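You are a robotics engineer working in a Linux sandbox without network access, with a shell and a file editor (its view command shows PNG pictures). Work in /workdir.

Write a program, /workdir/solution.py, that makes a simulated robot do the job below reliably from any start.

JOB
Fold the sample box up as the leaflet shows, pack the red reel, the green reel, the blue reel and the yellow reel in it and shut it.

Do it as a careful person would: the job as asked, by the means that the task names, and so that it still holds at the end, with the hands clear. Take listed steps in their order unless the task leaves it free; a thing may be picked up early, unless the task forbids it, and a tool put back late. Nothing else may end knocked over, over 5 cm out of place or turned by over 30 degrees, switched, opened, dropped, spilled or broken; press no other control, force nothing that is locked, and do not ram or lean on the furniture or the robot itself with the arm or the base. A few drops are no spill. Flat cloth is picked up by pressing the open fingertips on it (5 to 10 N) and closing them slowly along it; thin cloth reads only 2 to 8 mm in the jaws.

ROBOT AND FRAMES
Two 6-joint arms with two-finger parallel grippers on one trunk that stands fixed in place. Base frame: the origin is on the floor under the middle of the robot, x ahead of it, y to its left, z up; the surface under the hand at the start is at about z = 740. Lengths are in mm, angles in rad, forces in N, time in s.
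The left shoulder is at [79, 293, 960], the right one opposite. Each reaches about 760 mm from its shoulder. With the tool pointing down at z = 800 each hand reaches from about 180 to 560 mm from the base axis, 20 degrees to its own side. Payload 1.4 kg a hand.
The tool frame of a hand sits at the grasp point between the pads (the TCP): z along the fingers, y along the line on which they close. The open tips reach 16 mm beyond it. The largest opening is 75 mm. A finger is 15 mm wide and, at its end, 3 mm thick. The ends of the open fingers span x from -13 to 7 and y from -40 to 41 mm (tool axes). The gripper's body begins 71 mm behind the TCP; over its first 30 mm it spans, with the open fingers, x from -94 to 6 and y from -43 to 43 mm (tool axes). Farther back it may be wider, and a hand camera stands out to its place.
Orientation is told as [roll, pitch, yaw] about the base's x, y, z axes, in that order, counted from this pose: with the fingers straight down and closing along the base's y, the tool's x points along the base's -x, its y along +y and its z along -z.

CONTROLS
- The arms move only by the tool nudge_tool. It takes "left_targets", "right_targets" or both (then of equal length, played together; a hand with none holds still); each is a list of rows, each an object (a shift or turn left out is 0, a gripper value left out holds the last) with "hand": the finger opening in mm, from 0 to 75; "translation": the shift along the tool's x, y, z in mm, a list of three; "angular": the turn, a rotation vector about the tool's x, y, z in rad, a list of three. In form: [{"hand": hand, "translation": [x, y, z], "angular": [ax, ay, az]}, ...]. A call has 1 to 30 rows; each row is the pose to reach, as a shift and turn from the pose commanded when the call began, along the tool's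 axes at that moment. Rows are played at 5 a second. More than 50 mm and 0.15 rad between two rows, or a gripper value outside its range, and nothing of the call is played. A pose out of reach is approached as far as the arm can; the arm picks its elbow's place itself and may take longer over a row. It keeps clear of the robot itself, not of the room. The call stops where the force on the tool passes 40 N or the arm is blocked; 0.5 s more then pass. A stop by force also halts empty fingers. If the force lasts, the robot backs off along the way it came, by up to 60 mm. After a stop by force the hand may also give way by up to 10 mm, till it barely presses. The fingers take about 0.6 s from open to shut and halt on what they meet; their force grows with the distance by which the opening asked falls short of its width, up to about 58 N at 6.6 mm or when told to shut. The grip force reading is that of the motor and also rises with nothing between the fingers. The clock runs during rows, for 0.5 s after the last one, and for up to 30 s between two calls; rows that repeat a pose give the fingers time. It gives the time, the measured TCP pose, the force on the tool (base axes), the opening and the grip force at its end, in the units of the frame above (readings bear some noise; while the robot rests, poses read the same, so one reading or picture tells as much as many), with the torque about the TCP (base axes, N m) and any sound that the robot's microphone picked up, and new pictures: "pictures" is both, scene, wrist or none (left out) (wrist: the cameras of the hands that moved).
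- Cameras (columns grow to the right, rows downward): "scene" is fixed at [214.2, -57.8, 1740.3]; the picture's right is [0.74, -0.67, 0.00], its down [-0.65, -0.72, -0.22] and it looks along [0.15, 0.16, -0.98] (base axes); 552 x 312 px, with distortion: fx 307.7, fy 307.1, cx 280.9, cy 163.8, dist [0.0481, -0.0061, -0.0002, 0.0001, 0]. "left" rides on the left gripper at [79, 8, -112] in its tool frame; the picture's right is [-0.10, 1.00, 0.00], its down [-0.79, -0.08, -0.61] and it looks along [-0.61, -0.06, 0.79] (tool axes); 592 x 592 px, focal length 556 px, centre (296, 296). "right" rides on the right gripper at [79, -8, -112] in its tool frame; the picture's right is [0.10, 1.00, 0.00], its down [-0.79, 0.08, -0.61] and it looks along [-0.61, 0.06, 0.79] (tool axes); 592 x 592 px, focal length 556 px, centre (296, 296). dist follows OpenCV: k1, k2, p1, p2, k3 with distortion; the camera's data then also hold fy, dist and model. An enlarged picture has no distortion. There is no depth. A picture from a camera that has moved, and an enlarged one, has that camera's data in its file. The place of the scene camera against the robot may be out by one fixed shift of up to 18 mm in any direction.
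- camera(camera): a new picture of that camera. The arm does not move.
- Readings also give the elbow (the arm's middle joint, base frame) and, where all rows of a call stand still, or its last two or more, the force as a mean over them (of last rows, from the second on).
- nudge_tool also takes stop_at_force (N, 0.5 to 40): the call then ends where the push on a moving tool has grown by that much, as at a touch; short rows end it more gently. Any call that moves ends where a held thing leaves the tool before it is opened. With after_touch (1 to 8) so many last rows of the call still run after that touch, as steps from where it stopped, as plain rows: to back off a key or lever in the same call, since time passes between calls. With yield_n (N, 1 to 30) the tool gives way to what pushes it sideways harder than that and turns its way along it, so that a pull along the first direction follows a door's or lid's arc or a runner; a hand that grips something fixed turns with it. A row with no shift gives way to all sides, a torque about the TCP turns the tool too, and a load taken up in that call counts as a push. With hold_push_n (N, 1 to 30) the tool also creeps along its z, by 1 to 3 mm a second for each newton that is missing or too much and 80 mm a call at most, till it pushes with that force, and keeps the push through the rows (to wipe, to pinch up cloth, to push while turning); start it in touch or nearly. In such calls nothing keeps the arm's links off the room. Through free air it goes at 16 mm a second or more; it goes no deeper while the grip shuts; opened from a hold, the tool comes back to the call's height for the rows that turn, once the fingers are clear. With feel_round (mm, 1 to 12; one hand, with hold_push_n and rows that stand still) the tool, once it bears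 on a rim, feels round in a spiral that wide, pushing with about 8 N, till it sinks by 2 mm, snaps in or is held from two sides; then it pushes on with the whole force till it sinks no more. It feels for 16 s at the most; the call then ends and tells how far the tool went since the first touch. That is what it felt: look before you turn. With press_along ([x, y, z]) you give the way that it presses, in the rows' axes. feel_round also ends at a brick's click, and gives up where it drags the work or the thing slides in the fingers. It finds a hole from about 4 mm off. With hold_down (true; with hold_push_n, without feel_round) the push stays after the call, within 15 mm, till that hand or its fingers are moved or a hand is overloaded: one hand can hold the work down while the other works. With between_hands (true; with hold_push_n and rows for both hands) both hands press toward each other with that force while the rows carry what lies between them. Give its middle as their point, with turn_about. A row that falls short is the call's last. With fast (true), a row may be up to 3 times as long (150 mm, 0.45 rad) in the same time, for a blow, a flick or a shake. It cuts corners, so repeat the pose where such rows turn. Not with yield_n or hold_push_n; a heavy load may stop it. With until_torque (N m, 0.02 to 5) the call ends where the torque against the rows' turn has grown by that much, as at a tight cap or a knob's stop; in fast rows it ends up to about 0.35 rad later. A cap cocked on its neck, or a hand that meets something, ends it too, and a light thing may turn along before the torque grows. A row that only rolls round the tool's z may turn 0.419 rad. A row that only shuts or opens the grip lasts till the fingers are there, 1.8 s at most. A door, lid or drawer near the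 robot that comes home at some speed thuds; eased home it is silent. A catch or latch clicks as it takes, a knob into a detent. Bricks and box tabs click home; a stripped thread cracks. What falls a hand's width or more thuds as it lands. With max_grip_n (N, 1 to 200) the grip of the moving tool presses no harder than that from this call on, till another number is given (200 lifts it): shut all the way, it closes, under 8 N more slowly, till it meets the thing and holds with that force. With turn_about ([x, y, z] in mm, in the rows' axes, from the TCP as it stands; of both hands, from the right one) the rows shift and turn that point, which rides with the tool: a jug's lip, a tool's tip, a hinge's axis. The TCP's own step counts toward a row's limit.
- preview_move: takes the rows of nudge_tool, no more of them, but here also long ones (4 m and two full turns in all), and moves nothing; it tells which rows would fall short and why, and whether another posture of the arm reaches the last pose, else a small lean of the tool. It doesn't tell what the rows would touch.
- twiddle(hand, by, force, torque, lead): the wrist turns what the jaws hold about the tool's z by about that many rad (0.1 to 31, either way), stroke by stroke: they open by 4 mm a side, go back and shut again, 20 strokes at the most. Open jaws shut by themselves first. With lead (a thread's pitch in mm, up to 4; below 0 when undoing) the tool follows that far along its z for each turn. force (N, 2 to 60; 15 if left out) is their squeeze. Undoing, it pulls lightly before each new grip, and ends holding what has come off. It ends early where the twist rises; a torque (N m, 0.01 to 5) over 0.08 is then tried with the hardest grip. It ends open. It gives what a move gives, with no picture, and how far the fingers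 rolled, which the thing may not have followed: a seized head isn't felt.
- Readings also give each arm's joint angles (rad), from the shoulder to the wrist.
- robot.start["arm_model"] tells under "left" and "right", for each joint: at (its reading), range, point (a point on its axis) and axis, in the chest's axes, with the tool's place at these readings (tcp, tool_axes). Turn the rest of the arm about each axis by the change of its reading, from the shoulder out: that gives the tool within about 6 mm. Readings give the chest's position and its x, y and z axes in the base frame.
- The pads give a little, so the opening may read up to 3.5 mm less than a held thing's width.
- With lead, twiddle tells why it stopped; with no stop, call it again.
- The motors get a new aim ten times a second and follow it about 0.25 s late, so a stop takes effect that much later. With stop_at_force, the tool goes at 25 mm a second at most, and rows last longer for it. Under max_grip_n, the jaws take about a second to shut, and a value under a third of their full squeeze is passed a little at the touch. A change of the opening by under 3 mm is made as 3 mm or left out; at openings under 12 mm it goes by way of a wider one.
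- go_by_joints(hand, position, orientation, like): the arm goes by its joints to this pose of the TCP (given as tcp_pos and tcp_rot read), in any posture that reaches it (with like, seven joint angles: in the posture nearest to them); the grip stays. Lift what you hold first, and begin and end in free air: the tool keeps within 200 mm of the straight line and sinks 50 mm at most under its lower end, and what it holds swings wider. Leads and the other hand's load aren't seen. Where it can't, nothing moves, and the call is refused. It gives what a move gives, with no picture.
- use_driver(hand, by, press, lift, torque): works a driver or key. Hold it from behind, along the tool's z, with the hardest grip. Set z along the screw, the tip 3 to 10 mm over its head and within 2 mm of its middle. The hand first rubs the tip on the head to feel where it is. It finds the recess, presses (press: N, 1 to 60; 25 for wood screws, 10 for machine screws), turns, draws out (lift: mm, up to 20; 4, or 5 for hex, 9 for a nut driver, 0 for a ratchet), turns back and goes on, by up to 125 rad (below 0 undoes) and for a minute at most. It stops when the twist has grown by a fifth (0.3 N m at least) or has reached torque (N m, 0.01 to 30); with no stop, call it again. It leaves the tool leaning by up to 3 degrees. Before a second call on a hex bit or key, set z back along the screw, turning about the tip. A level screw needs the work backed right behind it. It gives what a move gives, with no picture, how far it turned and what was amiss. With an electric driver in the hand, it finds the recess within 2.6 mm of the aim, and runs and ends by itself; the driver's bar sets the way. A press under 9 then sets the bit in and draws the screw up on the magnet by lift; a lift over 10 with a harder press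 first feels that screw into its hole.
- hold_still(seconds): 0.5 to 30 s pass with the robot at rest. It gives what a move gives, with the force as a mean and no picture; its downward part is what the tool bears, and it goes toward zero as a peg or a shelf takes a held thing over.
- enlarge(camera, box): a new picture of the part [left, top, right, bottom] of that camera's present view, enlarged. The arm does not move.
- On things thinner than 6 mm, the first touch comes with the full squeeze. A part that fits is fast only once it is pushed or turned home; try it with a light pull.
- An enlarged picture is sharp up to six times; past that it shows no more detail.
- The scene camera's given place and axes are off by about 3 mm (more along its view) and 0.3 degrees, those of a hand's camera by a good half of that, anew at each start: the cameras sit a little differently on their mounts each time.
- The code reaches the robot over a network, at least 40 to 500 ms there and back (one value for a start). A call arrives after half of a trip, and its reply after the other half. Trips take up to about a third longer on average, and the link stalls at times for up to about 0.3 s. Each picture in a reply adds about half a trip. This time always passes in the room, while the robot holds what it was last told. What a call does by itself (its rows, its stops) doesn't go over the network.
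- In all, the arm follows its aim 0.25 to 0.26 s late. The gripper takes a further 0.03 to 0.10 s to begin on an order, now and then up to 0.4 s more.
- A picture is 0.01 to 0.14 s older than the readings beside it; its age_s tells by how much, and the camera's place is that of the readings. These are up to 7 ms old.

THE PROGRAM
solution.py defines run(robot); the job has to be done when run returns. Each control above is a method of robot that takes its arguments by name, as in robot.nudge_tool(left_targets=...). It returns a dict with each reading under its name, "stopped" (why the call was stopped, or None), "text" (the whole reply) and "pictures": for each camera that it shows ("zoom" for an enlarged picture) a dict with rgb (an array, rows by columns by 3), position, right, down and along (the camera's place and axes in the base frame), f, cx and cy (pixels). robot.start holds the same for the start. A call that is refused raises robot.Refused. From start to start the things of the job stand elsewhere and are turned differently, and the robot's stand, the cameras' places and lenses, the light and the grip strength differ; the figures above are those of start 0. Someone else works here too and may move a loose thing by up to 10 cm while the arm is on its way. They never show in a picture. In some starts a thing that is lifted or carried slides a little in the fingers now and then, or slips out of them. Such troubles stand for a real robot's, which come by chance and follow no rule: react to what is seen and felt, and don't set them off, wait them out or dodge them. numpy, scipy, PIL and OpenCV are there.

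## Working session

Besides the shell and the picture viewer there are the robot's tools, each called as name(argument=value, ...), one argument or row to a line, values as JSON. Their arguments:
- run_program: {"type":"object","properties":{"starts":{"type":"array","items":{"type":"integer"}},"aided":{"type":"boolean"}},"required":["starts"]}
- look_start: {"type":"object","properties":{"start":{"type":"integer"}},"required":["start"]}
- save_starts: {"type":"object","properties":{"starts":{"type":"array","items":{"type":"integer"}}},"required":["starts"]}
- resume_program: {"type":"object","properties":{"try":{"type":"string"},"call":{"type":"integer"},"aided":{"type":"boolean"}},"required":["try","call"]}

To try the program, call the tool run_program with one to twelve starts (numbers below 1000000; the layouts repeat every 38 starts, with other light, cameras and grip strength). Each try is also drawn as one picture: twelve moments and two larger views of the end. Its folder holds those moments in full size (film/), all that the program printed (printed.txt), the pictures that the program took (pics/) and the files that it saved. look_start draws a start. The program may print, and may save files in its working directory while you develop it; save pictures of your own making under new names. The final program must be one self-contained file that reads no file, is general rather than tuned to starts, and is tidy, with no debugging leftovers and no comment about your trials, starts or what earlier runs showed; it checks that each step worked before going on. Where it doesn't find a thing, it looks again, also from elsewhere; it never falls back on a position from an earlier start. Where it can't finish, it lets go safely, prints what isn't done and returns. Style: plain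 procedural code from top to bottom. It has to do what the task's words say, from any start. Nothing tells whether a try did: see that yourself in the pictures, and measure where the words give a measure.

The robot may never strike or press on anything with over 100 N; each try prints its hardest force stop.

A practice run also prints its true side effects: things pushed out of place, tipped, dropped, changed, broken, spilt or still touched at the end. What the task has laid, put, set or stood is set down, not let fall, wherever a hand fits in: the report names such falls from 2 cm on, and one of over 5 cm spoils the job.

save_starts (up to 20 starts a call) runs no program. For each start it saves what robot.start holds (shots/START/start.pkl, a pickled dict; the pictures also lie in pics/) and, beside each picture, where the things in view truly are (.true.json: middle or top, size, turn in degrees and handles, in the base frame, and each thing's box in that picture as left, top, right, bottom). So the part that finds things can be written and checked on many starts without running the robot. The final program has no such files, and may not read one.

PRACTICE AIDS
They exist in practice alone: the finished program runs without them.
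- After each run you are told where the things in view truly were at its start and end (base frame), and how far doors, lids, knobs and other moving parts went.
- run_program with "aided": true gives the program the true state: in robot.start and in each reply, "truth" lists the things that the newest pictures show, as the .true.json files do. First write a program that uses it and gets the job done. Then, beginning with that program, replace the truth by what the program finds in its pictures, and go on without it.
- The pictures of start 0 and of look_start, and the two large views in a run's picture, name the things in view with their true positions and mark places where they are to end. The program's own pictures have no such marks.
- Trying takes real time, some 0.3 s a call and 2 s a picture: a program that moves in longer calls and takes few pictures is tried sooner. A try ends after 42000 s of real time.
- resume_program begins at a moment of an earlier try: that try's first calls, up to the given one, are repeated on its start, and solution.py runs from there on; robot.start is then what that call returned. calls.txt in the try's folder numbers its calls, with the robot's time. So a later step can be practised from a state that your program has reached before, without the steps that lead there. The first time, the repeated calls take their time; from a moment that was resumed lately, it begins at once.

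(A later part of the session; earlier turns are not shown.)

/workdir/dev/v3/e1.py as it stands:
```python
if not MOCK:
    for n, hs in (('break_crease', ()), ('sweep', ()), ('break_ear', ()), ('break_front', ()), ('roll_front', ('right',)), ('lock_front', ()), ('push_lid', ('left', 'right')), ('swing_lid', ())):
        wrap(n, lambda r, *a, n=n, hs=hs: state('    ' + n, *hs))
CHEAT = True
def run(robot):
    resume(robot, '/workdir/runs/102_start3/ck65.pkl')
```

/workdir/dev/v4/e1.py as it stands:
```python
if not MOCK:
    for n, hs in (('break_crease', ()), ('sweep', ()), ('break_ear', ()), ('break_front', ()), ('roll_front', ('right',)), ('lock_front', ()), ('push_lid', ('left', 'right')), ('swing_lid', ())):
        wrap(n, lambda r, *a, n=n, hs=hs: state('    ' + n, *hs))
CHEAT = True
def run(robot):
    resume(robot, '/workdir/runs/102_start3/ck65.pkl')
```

```bash
cd /workdir; cat src/c_zz_lid.py; cat src/d_job.py
```

```text
# ---------------------------------------------------------------- the lid

LID_LOOK = (20, 48, 220, -1.15, .4)
AJAR = {'back': 87, 'lid': 75}                               # hides whatever the lid may hide once it has been brought over


def break_back():
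    """Takes the lid by a wing and stands it up once, while the other hand holds the box down."""
    def wing(back, jaw=0, h=26):
        R, shift = panel_pose('left wing', {**now.folds, 'back': back})
        return way(in_box(*(R @ [175, 76.9 + h, 0] + shift)), with_box(facing(0, np.interp(back, [0, 85], [.2, 1.1]))), (-2, 0, 4), jaw=jaw)

    start = now.folds['back']
    park('left')
    hold_down('right', -10, -24, 20, 24, .7)
    move(left=travel('left', wing(start, 40, 66), 815))
    move(step=12, left=wing(start, 40))
    grip('left', wing(start), 8)
    now.folds['back'] = 36
    work('left', [wing(angle) for angle in np.arange(start + 4, 89, 4)], 'right', 5)
    ease_off('left', [wing(angle) for angle in np.arange(84, 38, -4)], 'right')
    move(left=[wing(38, 30), wing(38, 30, 85)])
    lift_off('right')
    park('right')


def raise_lid():
    now.folds['lid'] = 0
    for _ in range(3):
        if now.folds.setdefault('back', 0) <= 22:
            get_ready('left', (345, 358, 364), OVERVIEW)
            break_back()
        survey('left', LID_LOOK, 'back')
        if now.folds['back'] > 22:
            return park('left')
    raise Trouble('the lid does not stay up')


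def behind_lid(back, lid, clear=0, up=0):
    """The left hand's far pad behind the lid's far end."""
    R, shift = panel_pose('lid', {'back': back, 'lid': lid})
    angle = back + lid
    down = R @ [-20, 0, 0] if angle > 90 else np.array([0, 0, -np.interp(angle, [45, 80], [14, 20])])
    axes = with_box(facing(np.interp(angle, [30, 60], [-1.45, -np.pi / 2]), np.interp(angle, [30, 80], [.95, .65])))
    return way(in_box(*(R @ [250.7, 30, -CARD / 2] + shift + down + [clear, 0, up])), axes, (4, 31, 16), jaw=62)


def over_corner(lid, tuck, inside=56, along=25, clear=(0, 0, 0)):
    """The left hand's far fingertip on the lid, so far inside its end, and the near one so far along the tuck or past its edge."""
    folds, past = {'back': 90, 'lid': lid, 'tuck': tuck}, max(along - 39.5, 0)
    far, near = (R @ [250.7 + offset, 14, -CARD / 2] + shift
                 for offset, (R, shift) in ((-inside, panel_pose('lid', folds)), (along - past, panel_pose('tuck', folds))))
    du, _, dz = far - near - clear
    jaw = np.sqrt(du ** 2 + dz ** 2 - past ** 2)
    roll = turn(Y, -np.arctan2(dz, du) - np.arctan2(past, jaw))
    return way(in_box(*(near + clear - roll @ UP * past)), with_box(roll @ facing(-np.pi / 2, .7)), (4, -jaw / 2, 16), jaw=jaw)


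def on_lid(lid, up=0):
    """The left hand's far fingertip on the lid, with the near one clear of the front wall."""
    R, shift = panel_pose('lid', {'back': 90, 'lid': lid})
    axes = with_box(turn(Y, .12) @ facing(-np.pi / 2, .65))
    return way(in_box(*(R @ [250.7 - 56, 14, -CARD / 2] + shift + UP * up)), axes, (4, 33, 16), jaw=66)


def stop(u, v=-8, z=36):
    """The right hand's shut fingers beside the box, leaning away from its middle."""
    roll = np.clip(u / 150, -.5, .42) * np.interp(v, [-110, -30], [.6, 1])
    return way(in_box(u, v, z), with_box(turn(Y, roll) @ facing(np.pi / 2, .75)), (4, np.sign(u) * 3, 16), jaw=0)


def push_lid(ways, most, backed=False):
    """Takes the left hand through waypoints; where the right one backs the box, they follow as far as that one gives way."""
    for w in ways:
        for _ in range(3):
            paths = dict(left=dict(w, push=needed_push('left', most)))
            if backed:
                paths['right'] = dict(stop(73, 10), push=needed_push('right', most))
                paths['left']['at'] = w['at'] - with_box(X) * np.clip(lag('right') @ with_box(X), -8, 0)
            move(**paths)
            if np.linalg.norm(lag('left')) < 4:
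                break
        if np.linalg.norm(lag('left')) > 24:
            raise Trouble('the lid has caught on something')


def swing_lid():
    """The left hand brings the lid over, while the right one keeps the box from sliding."""
    back, lid = now.folds['back'], now.folds['lid']
    path = [behind_lid(min(90, angle - lid), max(lid, angle - 90)) for angle in np.arange(back + lid + 3, 155, 3)]
    early = max(0, len(path) - 8)
    grip('right', now.arms['right'].goal, 15)
    if early:
        move(step=12, right=travel('right', stop(-83, z=70), 850) + [stop(-83), stop(-75)])
    move(step=15, left=travel('left', behind_lid(back, lid, 14, 40), 930) + [behind_lid(back, lid, 14), behind_lid(back, lid)])
    now.folds.update(AJAR)
    push_lid(path[:early], 4)
    move(right=[stop(-80, -12), stop(-83, -60, 45), stop(-80, -110, 70)] if early else travel('right', stop(0, -130, 90), 850))
    push_lid(path[early:], 4)


def tuck_in():
    """The right hand backs the box while the left one turns the tuck in and takes it down behind the inner wall."""
    move(step=20, right=[stop(90, -110, 70), stop(90, 10, 45)])
    move(step=5, right=[stop(81, 10), stop(73, 10)])
    rest = min(now.folds['tuck'], 70)
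    push_lid([over_corner(64, rest, inside, along, -X * clear) for inside, along, clear in ((22, 40, 16), (26, 46, 15), (35, 46, 6))], 4)
    push_lid([over_corner(64, angle, np.interp(angle, [50, 74, 106], [40, 51, 56]), np.interp(angle, [74, 106], [46, 25]))
              for angle in np.linspace(rest, 106, 10)], 14, True)
    push_lid([over_corner(angle, 106) for angle in range(66, 81, 2)], 14, True)
    push = UP * min(-3, now.arms['left'].goal['push'][2] - 1)
    move(left=[dict(w, push=push, rows=4) for w in (over_corner(80, 90, clear=UP * 5), over_corner(82, 72, clear=UP * 10), on_lid(84))],
         right=dict(stop(73, 10), rows=4))
    move(right=[stop(88, 10), stop(90, -110, 70)])
    park('right')


def press_lid(start, push):
    """Presses the lid down flush and lets it go slowly."""
    push_lid([on_lid(angle) for angle in [*np.arange(start + 2, 90, 2), 90, 90]], 10)
    move(left=[dict(on_lid(90), push=now.arms['left'].goal['push'] - UP * push, rows=3), dict(on_lid(90), rows=6)])
    move(step=3, left=on_lid(90, 20))
    lift_off('left', 50)


def read_lid(views, creases):
    """Sets the back wall and the lid to the state that fits the pictures best: open if reels show, else held by the tuck."""
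    if max(len(spot_reels(view)) for view in views) > 1:
        states = [dict(back=back, lid=lid) for back in range(24, 60, 3) for lid in range(0, 60, 2)]
        names, slack = [name for name in PANELS if hangs_on(name, creases)], [0]
    else:
        states = [dict(back=87, lid=lid) for lid in range(73, 98, 2)]
        names, slack = panels_without(()), [(x, 0, heading) for x in range(-18, 11, 2) for heading in np.radians(range(-2, 3))]
    scores = np.array([support(views, names, state, ('top', 'lid', 'tuck', 'right wing'), slack) for state in states])
    if scores.max() < np.median(scores) + 6:
        return False
    now.folds.update(states[scores.argmax()])
    return True


def shut_lid():
    place = 364, 371, 379
    for attempt in range(8):
        if now.folds['lid'] < 15:
            get_ready('left', place, OVERVIEW)
        else:
            survey('left', LID_LOOK, 'back', 'lid', read=read_lid)
        park('left')
        angle = now.folds['back'] + now.folds['lid']
        if angle > 176:
            return
        if angle < 150 and not is_at(place):
            shift_box(berth(place), -50)
        elif angle < 166:
            swing_lid()
            tuck_in()
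            press_lid(84, 0)
        else:
            move(step=10, left=travel('left', on_lid(angle - 90, 25), 860) + [on_lid(angle - 90)])
            now.folds.update(AJAR)
            press_lid(angle - 90, 2 * attempt)
        park('left')
    raise Trouble('the lid does not stay shut')


# ---------------------------------------------------------------- the job

JOB = [('lay the blank ready', lay_out),
       ('fold the left side up', raise_side, 'left'),
       ('fold the right side up', raise_side, 'right'),
       ('fold the left ears in', fold_ears, 'left'),
       ('fold the right ears in', fold_ears, 'right'),
       ('roll the front wall over', close_front),
       ('fold the tuck up', raise_tuck),
       ('fold the left wing up', raise_wing, 'left'),
       ('fold the right wing up', raise_wing, 'right'),
       ('crease the back wall', raise_lid),
       *[(f'pack the {colour} reel', pack, colour) for colour in REELS],
       ('shut the lid', shut_lid)]


def attempt(what, step, *arguments):
    """Does a step, letting go and starting it over after any trouble; tells whether it is done."""
    for _ in range(3):
        try:
            step(*arguments)
            return True
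        except Trouble as trouble:
            print(f'Trying to {what}: {trouble}.')
        try:
            let_go()
        except Trouble as trouble:
            print(f'Letting go: {trouble}.')
    return False


def run(robot):
    set_up(robot)
    for done, task in enumerate(JOB):
        if not attempt(*task):
            print('Not done:', ', '.join(what for what, *_ in JOB[done:]) + '.')
            return
    print('The box is folded, packed and shut.')
```

```bash
cd /workdir; cat src/a_arm.py
```

```text
"""Folds a roll-front mailer from its flat blank, packs four reels in it and shuts it.

Lengths are in mm.  The box frame has its origin on the table under the middle of the box's
floor, u towards the lid, v to the left and z up.
"""
import re
from contextlib import suppress
from types import SimpleNamespace

import cv2
import numpy as np
from scipy.optimize import least_squares, minimize
from scipy.spatial.distance import cdist
from scipy.spatial.transform import Rotation

TABLE = 740.0
HANDS = ('left', 'right')
SIDE = {'left': 1, 'right': -1}
OTHER = {'left': 'right', 'right': 'left'}
X, Y, UP = np.eye(3)

# What is known at present: the box's place (x, y, heading), the angles of its creases in degrees, the trays and the arms.
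now = SimpleNamespace(robot=None, reply=None, sounds='', box=None, first_x=None, folds={}, trays=[], arms={})


class Trouble(Exception):
    """A step did not go as planned."""


class OutOfReach(Trouble):
    """A hand could not get all the way to where it was sent."""


# ---------------------------------------------------------------- kinematics

JOINTS = [0, 1, 3, 4, 5, 6]                                  # the joints that move
STIFFNESS = np.array([80, 80, 80, 10, 10, 10.0])             # N m / rad
FRICTION = np.array([4, 13, 11, 10, 8, 8.0]) / 1000          # rad by which a joint trails its aim
PLAY = np.array([2.4, 0, 0, 0, 0, 0]) / 1000                 # backlash behind the encoders, rad
LEAST_ELBOW = .4                                             # a straighter arm misjudges the force on its tool
LONGEST_LEAD = 136                                           # a tool that rests farther from its aim is taken for blocked
FLEX = 0.1                                                   # give behind the encoders, as a share of the motor's
# An arm's errors: joint zeros, shift and turn of its foot, shift and turn of its camera.
ERROR_SPREAD = np.array([.01, .03, .03, .06, .03, .03, 8, 4, 3, .012, .02, .025, 1.3, 1.3, 1.3, .003, .003, .003])


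def turn(axis, angle):
    x, y, z = axis
    cross = np.array([[0, -z, y], [z, 0, -x], [-y, x, 0]])
    return np.eye(3) + np.sin(angle) * cross + (1 - np.cos(angle)) * cross @ cross


def matrix(rotvec):
    return Rotation.from_rotvec(rotvec).as_matrix()


def vector(rotation):
    return Rotation.from_matrix(rotation).as_rotvec()


DOWN = np.diag([-1.0, 1.0, -1.0])


def facing(heading, lean=0.0):
    """Tool axes with the camera looking along the heading and the fingers leaning that way."""
    return turn(UP, heading) @ turn(Y, -lean) @ DOWN


def forward(arm, q):
    """Nominal tool position, tool axes and Jacobian at the joint angles q."""
    R, shift, points, axes = np.eye(3), np.zeros(3), [], []
    for point, axis, angle in zip(arm.points, arm.axes, q - arm.zero):
        points.append(R @ point + shift)
        axes.append(R @ axis)
        step = turn(axis, angle)
        shift, R = shift + R @ (point - step @ point), R @ step
    p, axes = R @ arm.tcp + shift, np.array(axes)
    return p, R @ arm.tool, np.vstack([np.cross(axes, p - np.array(points)).T, axes.T])


def inverse(arm, p, R, q):
    """Joint angles near q that put the tool at a true pose, and how far they miss it."""
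    foot, tilt = arm.points[0], matrix(arm.error[9:12])
    p, R = foot + tilt.T @ (p - foot - arm.error[6:9]), tilt.T @ R
    weight = np.array([1, 1, 1, 200, 200, 200.0])
    for _ in range(60):
        at, axes, J = forward(arm, q)
        miss = np.r_[p - at, vector(R @ axes.T)] * weight
        if np.abs(miss).max() < .05:
            break
        J = J * weight[:, None]
        step = np.linalg.solve(J.T @ J + 25 * np.eye(6), J.T @ miss)
        q = q + step * min(1, .4 / np.abs(step).max())
    return q, np.abs(miss).max()


def true_pose(arm, q, error=None):
    """Tool pose at the true joint angles q, with the foot where it really stands."""
    error = arm.error if error is None else error
    p, R, _ = forward(arm, q)
    foot, tilt = arm.points[0], matrix(error[9:12])
    return foot + error[6:9] + tilt @ (p - foot), tilt @ R


def joints_read(hand):
    return np.array(now.reply[hand + '_joint angles'])[JOINTS]


def joints_unflexed(hand):
    """The joint readings, less the give that the encoders do not see."""
    arm, q = now.arms[hand], joints_read(hand)
    return q - FLEX * (arm.aim - q) - PLAY * arm.trail / FRICTION


def tool_pose(hand):
    arm = now.arms[hand]
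    return true_pose(arm, joints_unflexed(hand) + arm.error[:6])


def opening(hand):
    return now.reply[hand + '_opening']


# ---------------------------------------------------------------- motion

def call(control, **arguments):
    try:
        reply = getattr(now.robot, control)(**arguments)
    except now.robot.Refused as refusal:
        raise Trouble(f'{control} was refused: {refusal}')
    if 'left_tcp_pos' in reply:
        now.reply = reply
    now.sounds += ' '.join(line for line in reply['text'].split('\n') if line.startswith('heard'))
    return reply


def way(at, axes, tip=(0, 0, 0), push=(0, 0, 0), jaw=None, rows=None, twist=(0, 0, 0)):
    """A waypoint: the tool point `tip` is to be at `at`, and to give the force `push` and the torque `twist` (N mm)."""
    return dict(at=np.array(at, float), axes=axes, tip=np.array(tip, float), push=np.array(push, float), jaw=jaw, rows=rows,
                twist=np.array(twist, float))


def take_reading(hand):
    """Takes the arm's measured pose for its commanded one, as the robot does after a stop."""
    arm = now.arms[hand]
    arm.sent = np.array(now.reply[hand + '_tcp_pos']), Rotation.from_euler('xyz', now.reply[hand + '_tcp_rot']).as_matrix() @ DOWN
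    arm.aim, arm.trail = joints_read(hand), np.zeros(6)
    arm.q = arm.aim + arm.error[:6]
    arm.goal = way(*true_pose(arm, arm.q))


def anchor(hand):
    """Commands the arm to where it is, so that the next rows start from a known pose."""
    take_reading(hand)
    call('go_by_joints', hand=hand, position=list(now.reply[hand + '_tcp_pos']), orientation=list(now.reply[hand + '_tcp_rot']))


def set_up(robot):
    now.robot, now.reply = robot, robot.start
    chest = np.array(robot.start['chest position'])
    for hand in HANDS:
        model = robot.start['arm_model'][hand]
        axes = np.array(model['axis'])[JOINTS]
        now.arms[hand] = SimpleNamespace(
            zero=np.array(model['at'])[JOINTS], limits=np.array(model['range'])[JOINTS],
            points=np.array(model['point'])[JOINTS] + chest, axes=axes / np.linalg.norm(axes, axis=1)[:, None],
            tcp=np.array(model['tcp']) + chest, tool=Rotation.from_matrix(np.array(model['tool_axes']).T).as_matrix(),
            error=np.zeros(18), load_from=None)
        now.arms[hand].limits[2, 0] = LEAST_ELBOW
        anchor(hand)


def between(start, end, step, angle, least=1):
    """Poses from just after `start` up to `end`, at most a step and an angle apart."""
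    swing = vector(start[1].T @ end[1])
    n = int(max(least, np.ceil(np.linalg.norm(end[0] - start[0]) / step), np.ceil(np.linalg.norm(swing) / angle)))
    return [(start[0] + (end[0] - start[0]) * i / n, start[1] @ matrix(swing * i / n)) for i in range(1, n + 1)]


def filled_in(hand, ways, step):
    """One waypoint for each row of the path through `ways`."""
    last, rows = now.arms[hand].goal, []
    for w in ways:
        if w['jaw'] is None:
            w = dict(w, jaw=last['jaw'])
        jaw = opening(hand) if last['jaw'] is None else last['jaw']
        start = last['at'] + last['axes'] @ (w['tip'] - last['tip']), last['axes']
        poses = between(start, (w['at'], w['axes']), step, .11, w['rows'] or max(1, np.linalg.norm(w['push'] - last['push']) // 6))
        for i, (at, axes) in enumerate(poses, 1):
            share = i / len(poses)
            push, twist = (last[key] + (w[key] - last[key]) * share for key in ('push', 'twist'))
            rows.append(way(at, axes, w['tip'], push, None if w['jaw'] is None else jaw + (w['jaw'] - jaw) * share, twist=twist))
        last = w
    return rows


def leaning(arm, w, q, lowest, highest):
    """Joint angles within bounds that bring the tool's point to a waypoint, and whether a slight lean is enough for that."""
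    def miss(q):
        p, R = true_pose(arm, q)
        return np.r_[p + R @ w['tip'] - w['at'], 15 * vector(R @ w['axes'].T)]

    fit = least_squares(miss, np.clip(q, lowest + .001, highest - .001), bounds=(lowest, highest))
    return fit.x, np.linalg.norm(fit.fun) < 3.5


def aims(hand, rows):
    """For each row the joints' aim, led by their friction and by the give that its push needs."""
    arm = now.arms[hand]
    q, trail, out = arm.q, arm.trail, []
    for row in rows:
        reached, miss = inverse(arm, row['at'] - row['axes'] @ row['tip'], row['axes'], q)
        q, trail = reached, np.clip(trail + 3 * (reached - q), -FRICTION, FRICTION)
        _, R, J = forward(arm, q)
        torque = J.T @ np.r_[row['push'], np.cross(R @ row['tip'], row['push']) + row['twist']] / 1000
        lead = (1 + FLEX) * (trail + torque / STIFFNESS) + PLAY * trail / FRICTION - arm.error[:6]
        lowest, highest = (arm.limits + [.01, -.01]).T - lead
        possible = miss < 1 and (lowest < q).all() and (q < highest).all()
        if not possible:
            q, possible = leaning(arm, row, q, lowest, highest)
        out.append(SimpleNamespace(q=q, trail=trail, aim=q + lead, goal=row, possible=possible, pose=forward(arm, q + lead)[:2]))
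    return out


def move(step=30, settle=1, options=None, **paths):
    """Moves the named hands through their waypoints together."""
    rows = {hand: filled_in(hand, ways if isinstance(ways, list) else [ways], step) for hand, ways in paths.items()}
    count = max(map(len, rows.values())) + settle
    plans = {hand: aims(hand, r + r[-1:] * (count - len(r))) for hand, r in rows.items()}
    for hand, plan in plans.items():
        for row in plan:
            if not row.possible:
                raise OutOfReach(f'the {hand} hand cannot reach {row.goal["at"].round()}')
    while count:
        count -= play({hand: plan[-count:] for hand, plan in plans.items()}, options or {})


def play(plans, options):
    """Sends as much of the plans as one call takes, and tells how many of their rows are done."""
    targets, numbers, poses = {hand: [] for hand in plans}, [], {hand: now.arms[hand].sent for hand in plans}
    for number, rows in enumerate(zip(*plans.values())):
        parts = max(len(between(poses[hand], row.pose, 48, .145)) for hand, row in zip(plans, rows))
        if len(numbers) + parts > 30:
            break
        numbers += [number] * parts
        for hand, row in zip(plans, rows):
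            start, axes = now.arms[hand].sent
            jaw = {} if row.goal['jaw'] is None else {'hand': float(np.clip(row.goal['jaw'], 0, 75))}
            targets[hand] += [dict(jaw, translation=(axes.T @ (p - start)).tolist(), angular=vector(axes.T @ R).tolist())
                              for p, R in between(poses[hand], row.pose, 48, .145, parts)]
            poses[hand] = row.pose
    reply = call('nudge_tool', **{hand + '_targets': rows for hand, rows in targets.items()}, **options)
    if reply['stopped'] or 'out of reach' in reply['text']:
        idle = {hand: now.arms[hand].goal for hand in HANDS if hand not in plans}
        for hand in HANDS:
            (take_reading if reply['stopped'] else anchor)(hand)
        slipped = re.search(r'row (\d+) \((\w+) hand\): the held thing left', reply['text'])
        if not reply['stopped']:
            raise OutOfReach('a move fell short')
        if not slipped or not targets[slipped[2]][int(slipped[1]) - 1].get('hand'):
            raise Trouble(f"a move was {reply['stopped']}")
        if idle:                                             # the open fingers only brushed something: carry on
            move(**idle)
        return numbers[int(slipped[1]) - 1]
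    for hand, plan in plans.items():
        arm, row = now.arms[hand], plan[numbers[-1]]
        arm.sent, arm.q, arm.trail, arm.aim, arm.goal = row.pose, row.q, row.trail, row.aim, row.goal
    return numbers[-1] + 1


def lag(hand):
    """How far the tool's point is from its waypoint."""
    w = now.arms[hand].goal
    p, R = tool_pose(hand)
    return w['at'] - p - R @ w['tip']


def needed_push(hand, most):
    """The push that takes up most of the hand's lag."""
    arm = now.arms[hand]
    _, R, J = forward(arm, arm.q)
    J = J[:3] + np.cross(J[3:].T, R @ arm.goal['tip']).T
    push = arm.goal['push'] + .7 * np.linalg.solve(J * (1 + FLEX) / STIFFNESS @ J.T / 1000, lag(hand))
    return push * min(1, most / np.linalg.norm(push))


def bearable(hand, w):
    """The share of a waypoint's push that the soft arm can keep up at rest."""
    row, = aims(hand, [w])
    return min(1, LONGEST_LEAD / np.linalg.norm(row.pose[0] - forward(now.arms[hand], row.q)[0]))


def travel(hand, goal, height=885):
    """Waypoints up, across in joint space and down to the goal."""
    arm = now.arms[hand]
    ends = []
    for w in arm.goal, goal:
        p = w['at'] - w['axes'] @ w['tip']
        ends.append((np.array([p[0], p[1], max(p[2], height)]), w['axes']))
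    lowest, highest = (arm.limits + [.04, -.04]).T + arm.error[:6]
    start, end = inverse(arm, *ends[0], arm.q)[0], posture(hand, *ends[1])
    ways = []
    for q in np.linspace(start, end, int(np.abs(end - start).max() / .15) + 2):
        p, R = true_pose(arm, q)
        q = inverse(arm, np.maximum(p, [-np.inf, -np.inf, height]), R, q)[0]
        ways.append(way(*true_pose(arm, np.clip(q, lowest, highest))))
    ways[-1]['jaw'] = goal['jaw']
    return ways + [goal]


def posture(hand, p, R):
    """The elbow-up joint angles for a pose, with the wrist rolled the short way."""
    arm = now.arms[hand]
    reach = p - arm.points[0]
    azimuth = np.arctan2(reach[1], reach[0])
    heading = np.arctan2(-R[0, 1], R[1, 1])
    roll = (heading - azimuth + np.pi) % (2 * np.pi) - np.pi
    sense = np.sign(arm.axes[0][2])
    return inverse(arm, p, R, np.array([sense * azimuth, .6, 1.7, 1, 1.57, -sense * roll]))[0]


def in_reach(hand, w, margin=.04):
    arm, p = now.arms[hand], w['at'] - w['axes'] @ w['tip']
    q, miss = inverse(arm, p, w['axes'], posture(hand, p, w['axes']))
    q = q - arm.error[:6]
    return miss < 1 and np.minimum(q - arm.limits[:, 0], arm.limits[:, 1] - q).min() > margin


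def park(*hands):
    for hand in hands:
        rest = way([250, SIDE[hand] * 300, 930], facing(0), jaw=75)
        try:
            move(**{hand: travel(hand, rest)})
        except OutOfReach:                                   # the robot has kept the arm off its own body on the way
            move(**{hand: travel(hand, rest)})


def raised(w, height):
    return dict(w, at=w['at'] + UP * height)


def stay(hand, push):
    """The waypoint where a hand has really got to."""
    w = now.arms[hand].goal
    return dict(w, at=w['at'] - lag(hand), push=np.array(push, float), twist=np.zeros(3), rows=3)


def grip(hand, w, force):
    """Shuts the fingers at a waypoint and tells the opening that is left."""
    now.arms[hand].goal['jaw'] = 0
    move(settle=2, options=dict(max_grip_n=force), **{hand: dict(w, jaw=0, rows=5)})
    return opening(hand)


def lift_off(hand, height=70):
    w = now.arms[hand].goal
    move(**{hand: [way(w['at'], w['axes'], w['tip']), way(w['at'] + UP * height, w['axes'], w['tip'])]})


def work(hand, ways, holder=None, most=16, down=None, least=None):
    """Takes a hand through waypoints with whatever push they need, while the holder takes that push up."""
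    held = holder and now.arms[holder].goal
    for w in ways:
        push = needed_push(hand, most)
        if least is not None:
            push = push + least * max(0, 1 - push @ least / (least @ least))
        paths = {hand: dict(w, push=push if down is None else np.r_[push[:2], -down])}
        if holder:
            level = paths[hand]['push'] * [1, 1, 0] * .7
            paths[holder] = dict(held, push=held['push'] * UP - level, twist=-np.cross(w['at'] - held['at'], level) * UP)
        move(**paths)


def ease_off(hand, ways, holder):
    """Takes a hand back through waypoints while its push dies away."""
    push, held = now.arms[hand].goal['push'], now.arms[holder].goal
    move(**{hand: [dict(w, push=push * max(0, 1 - 2 * i / len(ways))) for i, w in enumerate(ways, 1)],
            holder: dict(held, push=held['push'] * UP, twist=np.zeros(3), rows=len(ways) // 2)})


def let_go():
    """Takes both hands off whatever they were at, and parks them; what they carry goes back to where it came from."""
    for hand in HANDS:
        origin, now.arms[hand].load_from = now.arms[hand].load_from, None
        if origin and opening(hand) > 40:
            move(step=15, **{hand: travel(hand, raised(origin, 70), 835) + [origin]})
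        eased = dict(stay(hand, (0, 0, 0)), jaw=None)
        with suppress(OutOfReach):
            move(options=dict(max_grip_n=200), **{hand: [eased, dict(eased, jaw=min(75, opening(hand) + 20))]})
    for hand in sorted(HANDS, key=lambda hand: -tool_pose(hand)[0][2]):
        p, R = tool_pose(hand)
        for back, up in (25, 60), (25, 30), (0, 30), (25, 0):
            ways = [way(p - R[:, 2] * back, R), way(p - R[:, 2] * back + UP * up, R)]
            if p[2] < 915 and all(row.possible for row in aims(hand, filled_in(hand, ways, 12))):
                with suppress(OutOfReach):
                    move(step=12, **{hand: ways})
                break
        anchor(hand)
        park(hand)


def in_box(u, v, z):
    """A point of the box frame in the base frame."""
    return turn(UP, now.box[2]) @ [u, v, z] + [now.box[0], now.box[1], TABLE]


def with_box(axes):
    """Axes or a direction of the box frame in the base frame."""
    return turn(UP, now.box[2]) @ axes
```

```bash
cd /workdir; cat runs/136_start10/log.txt | cut -c1-260 | head -80; cat src/e1.py; cat src/y_aid.py
```

```text
ck 748
2 [-0.  0. -0.] 0.0 [91, 61, 50] #754 l e[1,-1,1] F[-4,1,1] o72.2 g0 r e[0,-1,-4] F[8,2,-2] o0.8 g0 | 375,3,741 y2 t0 
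0 [-0. -0. -2.] 0.0 [85, 66, 49] #757 l e[0,-1,1] F[-5,2,4] o72.9 g5 r e[1,0,-1] F[-3,-2,-1] o0.4 g0 | 375,3,741 y2 t0 
1 [-0. -1. -2.] -0.0 [84, 69, 48] #759 l e[-3,-1,1] F[-1,1,7] o73.3 g5 r e[3,0,-1] F[7,2,-3] o0.4 g0 | 375,3,741 y2 t0 
2 [ 2. -2. -5.] -1.0 [84, 70, 48] #763 l e[-7,0,0] F[-9,4,9] o73.3 g6 r e[6,0,0] F[10,2,-3] o0.4 g0 | 378,3,741 y1 t0 
3 [ 3. -2. -6.] -2.0 [84, 70, 53] #765 l e[-3,-3,0] F[-5,2,8] o72.9 g4 r e[11,-1,2] F[1,-1,-3] o0.4 g0 | 383,0,741 y1 t0 
4 [ 1.  1. -2.] -4.0 [90, 56, 91] #769 l e[5,0,0] F[0,-1,2] o72.5 g2 r e[-3,-1,5] F[-1,-2,-1] o0.4 g0 | 373,1,741 y0 t0 
5 [-0.  1. -2.] -2.0 [90, 54, 95] #773 l e[5,0,3] F[1,-1,1] o70.2 g4 r e[-8,0,3] F[1,-1,1] o0.4 g0 | 368,2,741 y0 t0 
   TEXT 774 ['stopped in row 2 (left hand): the held thing left the tool; the commanded pose is now the measured one']
6 [-2. -1. -6.] -0.0 [82, 58, 97] #778 l e[12,-3,5] F[-2,2,7] o67.5 g7 r e[-4,3,1] F[1,0,1] o0.8 g0 | 366,1,741 y1 t0 
   TEXT 779 ['stopped in row 2 (left hand): the held thing left the tool; the commanded pose is now the measured one']
7 [-5. -2. -8.] 0.0 [90, 72, 92] #783 l e[-21,6,-9] F[-2,2,7] o62.4 g5 r e[-1,0,1] F[-7,-2,1] o0.8 g0 | 360,1,741 y1 t0 
the lid has caught on something
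end #784 | 360,1,741 y1 t0 rw=91
QUIET = True
def run(robot):
    after(robot, '135_start10', 699)
    park('left'); swing_lid(); save(''); print('ck', now.count)
    trace_lid()
    try: tuck_in(); press_lid(84, 0); park('left')
    except Trouble as t: print(t)
    state('end')

# ================================================================ development aids
import pickle, os, time
np.set_printoptions(precision=2, suppress=True, linewidth=190)
NAMES = {'inner wall': 'inner', 'wall top': 'top', 'front wall': 'front', 'back wall': 'back', 'left lid wing': 'left wing', 'right lid wing': 'right wing', 'lid flap': 'tuck'}
_call = call
now.count = 0; now.truth = []; now.shots = []
MOCK = bool(os.environ.get('MOCK'))
import builtins
def print(*a, **k):
    if MOCK or not QUIET or str(a[0]).startswith(('Trying', 'Not done', 'The box', 'Letting')): builtins.print(*a, **k)
    if not MOCK:
        with open('log.txt', 'a') as f: builtins.print(*a, file=f, **k)
QUIET = False
def call(control, **a):
    r = _call(control, **a); now.count += 1
    if r.get('truth'): now.truth = list({**{t['name']: t for t in now.truth}, **{t['name']: t for t in r['truth']}}.values())
    odd = [l for l in r['text'].split('\n') if not l.startswith(('left_', 'right_', 'chest', 't:', 'left joints', 'right joints', 'stops so far')) and l.strip()]
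    if odd and control == 'nudge_tool': print('   TEXT', now.count, odd)
    return r
def note(*a):
    if not MOCK: print('  .', *a)
def true_box():
    if MOCK and now.box is not None: return now.box
    for t in now.truth:
        if t['name'] == 'sample box': return np.array([t['centre'][0], t['centre'][1], np.radians((t['yaw'] + 180) % 180 - 90)])
    return now.box
def true_folds():
    out = {}
    for t in now.truth:
        if 'now' in t and t['name'].startswith('sample box '):
            n = t['name'][11:]; out['tuck' if 'tuck' in n else NAMES.get(n, n)] = t['now']
    return out
def scene(): call('camera', camera='scene')
def zoom(u=0, v=0, size=200):
    c = call('camera', camera='scene')['pictures']['scene']; d = (in_box(u, v, 20) - c['position']) @ np.column_stack([c['right'], c['down'], c['along']])
    x, y = c['f'] * d[:2] / d[2] + [c['cx'], c['cy']]; k = size * c['f'] / d[2]
    return call('enlarge', camera='scene', box=[int(max(0, x - k * 1.3)), int(max(0, y - k * .75)), int(x + k * 1.3), int(y + k * .75)])['pictures']['zoom']
def state(tag, *hands, look=True):
    if MOCK: return
    if look: scene()
    s = f'{tag} #{now.count}'
    for h in hands:
        w = now.arms[h].goal; p, R = tool_pose(h)
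        s += f" {h[0]} e{(turn(UP, now.box[2]).T @ (p + R @ w['tip'] - w['at'])).round().astype(int).tolist()} F{np.round(now.reply[h + '_force']).astype(int).tolist()} o{opening(h)} g{now.reply[h + '_grasp_force']:.0f}".replace(', ', ',')
    b = [t for t in now.truth if t['name'] == 'sample box']
    if b: s += f" | {b[0]['centre'][0]:.0f},{b[0]['centre'][1]:.0f},{b[0]['centre'][2]:.0f} y{b[0]['yaw'] + 90:.0f} t{b[0]['tilt']}"
    seen = vars(now).setdefault('shown', {}); new = {n: a for n, a in true_folds().items() if abs(a - seen.get(n, 0)) > 1.5}; seen.update(new)
    s += ' ' + ' '.join((''.join(w[0] for w in n.split()) if ' ' in n else n) + f'={a:.0f}' for n, a in sorted(new.items()))
    print(s)
def save(name):
    if MOCK: return
    pickle.dump({k: v for k, v in vars(now).items() if k not in ('robot', 'shots')}, open(f'ck{now.count}.pkl', 'wb'))
def restore(robot, path):
    vars(now).update(pickle.load(open(path if '/' in path else f'/workdir/ck/{path}.pkl', 'rb'))); now.robot = robot
    for a in now.arms.values(): a.load_from = None; a.limits[2, 0] = LEAST_ELBOW
    if MOCK: robot.adopt(now)
    elif abs(robot.start['t'] - now.reply['t']) > .8: print('RESUME MISMATCH', robot.start['t'], now.reply['t'])
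short = lambda n: ''.join(w[0] for w in n.split()) if ' ' in n else n
def wrap(name, after=None, before=None):
    f = globals()[name]
    def g(*a, **k):
        if before: before(*a, **k)
        r = f(*a, **k)
        if after: after(r, *a, **k)
        return r
    globals()[name] = g
def boxerr():
    e = (now.box - true_box()) * [1, 1, 57.3]; return f"{now.box[0]:.0f},{now.box[1]:.0f},{now.box[2] * 57.3:.0f} err {e[0]:.1f},{e[1]:.1f},{e[2]:.1f}"
def after_survey(r, hand, look, *creases, **k):
    t = true_folds(); print(f'  see #{now.count}', hand[0], boxerr(), ' '.join(f"{short(n)}={now.folds[n]:.0f}({t.get(n, np.nan):.0f})" for n in creases), len(r))
    pickle.dump(dict(views=[{k: x for k, x in v.items() if k != 'maps'} for v in r], creases=creases, folds=now.before, true=t, box=true_box(), after=(now.box, dict(now.folds))), open(f'survey{now.count}.pkl', 'wb'))
    for n in creases:
        if n in t and abs(now.folds[n] - t[n]) > 5 and t[n] > -5:
            print('  WRONG', n)
            if CHEAT: now.folds[n] = t[n]
CHEAT = False
def before_step(what, *a):
    now.step = [j[0] for j in JOB].index(what); print(f'== {now.step} {what} #{now.count}'); save('')
def resume(robot, path, first=None, last=99):
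    restore(robot, path)
    for task in JOB[now.step if first is None else first:last + 1]:
        if not attempt(*task): return print('FAILED')
wrap('attempt', before=before_step)
if not MOCK:
    wrap('survey', after_survey, lambda *a, **k: vars(now).update(before=dict(now.folds), truth=[]))
    wrap('locate', lambda r: print('  locate', boxerr()))
    wrap('place_box', lambda r, *a: r or print('  no fit', now.count))
    wrap('read_creases', lambda r, v, n: r or print('  no angle', n, now.count))
    wrap('read_lid', lambda r, v, n: r or print('  no lid', now.count))
    wrap('match_outline', lambda r, *a: r or print('  no match', now.count))
    wrap('find_tray', lambda r, h: print('  tray', r[0].round(), [t['centre'][:2] for t in now.truth if 'tray' in t['name']]))
    wrap('fit_errors', lambda r, *a: setattr(now, 'misses', r))
    wrap('calibrate', lambda r, h: print('  cal', len(now.misses), round(max(now.misses), 2), boxerr()))
else:
    import sys
    def match_outline(*a): return True
    def fit_errors(*a): return [0]
    def locate(): now.box = true_box()
    study = lambda hand: shoot(hand); read_lid = lambda v, c: now.folds.update(back=87, lid=92) or True; read_creases = lambda v, c: [now.folds.setdefault(n, 0) for n in c] or True
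    def place_box(view, *a):
        if os.environ.get('OFF'):
            e = np.array(eval(os.environ['OFF'])); p = vars(now).get('place')
            if p and is_at(p): now.box = np.array([p[1 + int(e[0])], berth(p)[1] + e[1] * 13, e[2] * .041])
        view['box'] = now.box
        return True
    wrap('get_ready', before=lambda h, p, *a: setattr(now, 'place', p))
    wrap('set_tabs', lambda r: setattr(now, 'sounds', 'click'))
    now.put = {}
    wrap('put', lambda r, hand, u, v: now.put.update({c: (u, v) for c in REELS if REELS[c][2] == (u, v)}))

_leaning = leaning
def leaning(arm, w, q, lo, hi):
    r = _leaning(arm, w, q, lo, hi); p, R = true_pose(arm, r[0]); a = np.linalg.norm(vector(R @ w['axes'].T))
    if a > .03 and vars(now).get('leant') != now.count: now.leant = now.count; print('   lean', now.count, round(a, 2), r[1], w['at'].round(), r[0])
    return r

def room(hand, w):
    arm = now.arms[hand]; p = w['at'] - w['axes'] @ w['tip']; q = posture(hand, p, w['axes']); q, miss = inverse(arm, p, w['axes'], q)
    r = np.minimum(q - arm.limits[:, 0], arm.limits[:, 1] - q)
    return f'{r.min():5.2f}j{r.argmin()}' if miss < 1 else '  far  '
if MOCK:
    lag = lambda hand: np.zeros(3)
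    needed_push = lambda hand, most: np.zeros(3)
    if os.environ.get('NOPUSH'): STIFFNESS = STIFFNESS * 1000

def tab(tag, *hands):
    if MOCK: return
    f = {}
    for c in ('scene', 'right', 'left'):
        call('camera', camera=c); f.update(true_folds())
        if c == 'scene': state(tag, *hands, look=False)
        if {'front', 'top', 'inner'} <= set(f): break
    if {'front', 'top', 'inner'} <= set(f):
        R, s = panel_pose('inner', f); print('      f/t/i', f['front'], f['top'], f['inner'], 'tab', (R @ [-173.9, 0, 0] + s)[[0, 2]].round(1))
    else: print(f)

RECT = {'base': (-71.6, 71.5, -81.5, 81.5), 'front': (-119.7, -71.6, -81.8, 81.8), 'top': (-126.4, -119.7, -78.2, 78.2), 'inner': (-171, -126.4, -77, 77),
        'back': (71.5, 119.6, -80.8, 80.8), 'lid': (119.6, 250.7, -76.9, 76.9), 'tuck': (250.7, 290.2, -65, 65), 'left side': (-68.2, 68.2, 81.5, 128.1),
        'left front ear': (-127, -68.2, 84, 126.4), 'left back ear': (68.2, 122.6, 84, 126.4), 'left wing': (150, 235, 76.9, 115.8)}
RECT.update({n.replace('left', 'right'): (a, b, -d, -c) for n, (a, b, c, d) in RECT.items() if 'left' in n})
def hull_points(o):
    t = np.linspace(0, 1, 39)[:, None]; out = []
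    for s in 1, -1:
        a = np.array([[7, o / 2, 16], [7, o / 2 + 3, 16], [-8, o / 2 + 3, 16], [-8, o / 2, 16]]); b = np.array([[7, o / 2, -60], [7, o / 2 + 27, -60], [-80, o / 2 + 27, -60], [-80, o / 2, -60]])
        for i in range(4):
            for k in np.linspace(0, 1, 7)[:-1]:
                out.append(((a[i] * (1 - k) + a[(i + 1) % 4] * k) * (1 - t) + (b[i] * (1 - k) + b[(i + 1) % 4] * k) * t) * [1, s, 1])
    g = lambda x, y, z: np.stack(np.meshgrid(x, y, z), -1).reshape(-1, 3)
    w = max(o / 2 + 27, 43)
    out += [g(np.linspace(-94, 7, 18), np.linspace(-w, w, 18), [-62, -75]), g([-60, -30, 7], np.linspace(-65, 65, 20), [-80, -100]), g(np.linspace(60, 100, 8), np.linspace(-30, 30, 10), [-105, -125])]
    return np.concatenate(out)
def clearance(p, R, o, folds, limit=12):
    P = (hull_points(o) @ R.T + p - in_box(0, 0, 0)) @ turn(UP, now.box[2]); H = hull_points(o); out = {}
    for n, (a, b, c, d) in RECT.items():
        Q, s = panel_pose(n, folds); L = (P - s) @ Q
        e = np.abs(L - [(a + b) / 2, (c + d) / 2, 0]) - [(b - a) / 2, (d - c) / 2, 1.4]
        dist = np.linalg.norm(e.clip(0), axis=1) + e.max(1).clip(max=0)
        if dist.min() < limit: out[n] = f'{dist.min():.0f}@{H[dist.argmin()].round().astype(int).tolist()}'.replace(' ', '')
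    if P[:, 2].min() < limit: out['table'] = f'{P[:, 2].min():.0f}'
    return out
def clear_way(w, folds, o=None, limit=12): return clearance(w['at'] - w['axes'] @ w['tip'], w['axes'], w['jaw'] if o is None else o, {**now.folds, **folds}, limit)

_shoot = shoot
def shoot(hand):
    v = _shoot(hand)
    if not MOCK:
        now.shots.append(dict(view=v, arms=pickle.loads(pickle.dumps(now.arms)), box=now.box, folds=dict(now.folds), truth=now.truth, first_x=now.first_x, trays=now.trays, count=now.count, caller=[f.name for f in __import__('traceback').extract_stack()[-8:]]))
        pickle.dump(now.shots.pop(), open(f'view{now.count}.pkl', 'wb'))
    return v
if MOCK:
    def spot_reels(view):
        r = [np.array(t['centre'][:2]) for f in ('scene', 'left', 'right') for t in __import__('json').load(open(f"/workdir/shots/{__import__('sys').argv[1]}/pics/000_{f}.true.json"))['things'] if t['name'] == 'reel']
        r = sorted({tuple(p) for p in r}, key=lambda p: -p[1])
        return {c: in_box(*now.put[c], 0)[:2] if c in now.put else np.array(p) for c, p in zip(REELS, r)}
    _grip = grip
    def grip(hand, w, force):
        o = _grip(hand, w, force)
        if w['tip'][2] == 16 and abs(w['at'][2] - 749) < .1: o = now.reply[hand + '_opening'] = now.arms[hand].goal['jaw'] = 53
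        return o
def restore_view(robot, path):
    v = pickle.load(open(path, 'rb')); now.robot, now.reply = robot, robot.start
    now.arms, now.box, now.folds, now.count, now.truth, now.first_x = v['arms'], v['box'], v['folds'], v['count'], v['truth'], v.get('first_x') or v['box'][0]
    for a in now.arms.values(): a.load_from = None; a.limits[2, 0] = LEAST_ELBOW
    now.trays = v.get('trays', [])
    if MOCK: robot.adopt(now)
def trace(*hands, cams=('scene',), every=1):
    """state after each move"""
    global move
    plain = vars(trace).setdefault('plain', move)
    def traced(**k):
        try: plain(**k)
        finally:
            trace.n += 1
            if not MOCK and trace.n % every == 0:
                for c in cams: call('camera', camera=c)
                state('   ', *hands, look=False)
    trace.n = 0; move = traced if hands else plain
def after(robot, run, n):
    """resumes right after the survey that ended at call n"""
    restore_view(robot, f'/workdir/runs/{run}/view{n}.pkl'); s = pickle.load(open(f'/workdir/runs/{run}/survey{n}.pkl', 'rb'))
    now.box, now.folds = s.get('after', (np.mean([v['box'] for v in s['views']], axis=0), {**now.folds, **{c: s['true'][c] for c in s['creases']}}))

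def tip(panel='tuck', chain=('back', 'lid', 'tuck'), end=290.2):
    if MOCK: return
    now.truth = []
    for c in 'scene', 'left', 'right':
        call('camera', camera=c); f = true_folds()
        if set(chain) <= set(f): break
    state('  ', 'left', 'right', look=False)
    R, s = panel_pose(panel, f); print('       ', [f.get(k) for k in chain], 'tip', (R @ [end, 0, 0] + s)[[0, 2]].round(1), 'push', now.arms['left'].goal['push'].round(1))
def tabtip(): tip('inner', ('front', 'top', 'inner'), -173.9)

def trace_lid(every=1):
    global push_lid
    plain = push_lid
    def push_lid(ways, most, backed=False):
        for i, w in enumerate(ways):
            try: plain([w], most, backed)
            finally:
                if not MOCK and (backed and i % every == 0 or i == len(ways) - 1):
                    now.truth = []
                    call('camera', camera='left'); f = true_folds()
                    if 'back' not in f or 'lid' not in f: scene()
                    f = true_folds(); now.shown = {**vars(now).get('shown', {}), **f}
                    state(f'{i} {now.arms["left"].goal["push"].round()} {now.arms["right"].goal["push"].round()[0]} {[round(f.get(n, 0)) for n in ("back", "lid", "tuck")]}', 'left', 'right', look=False)
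```

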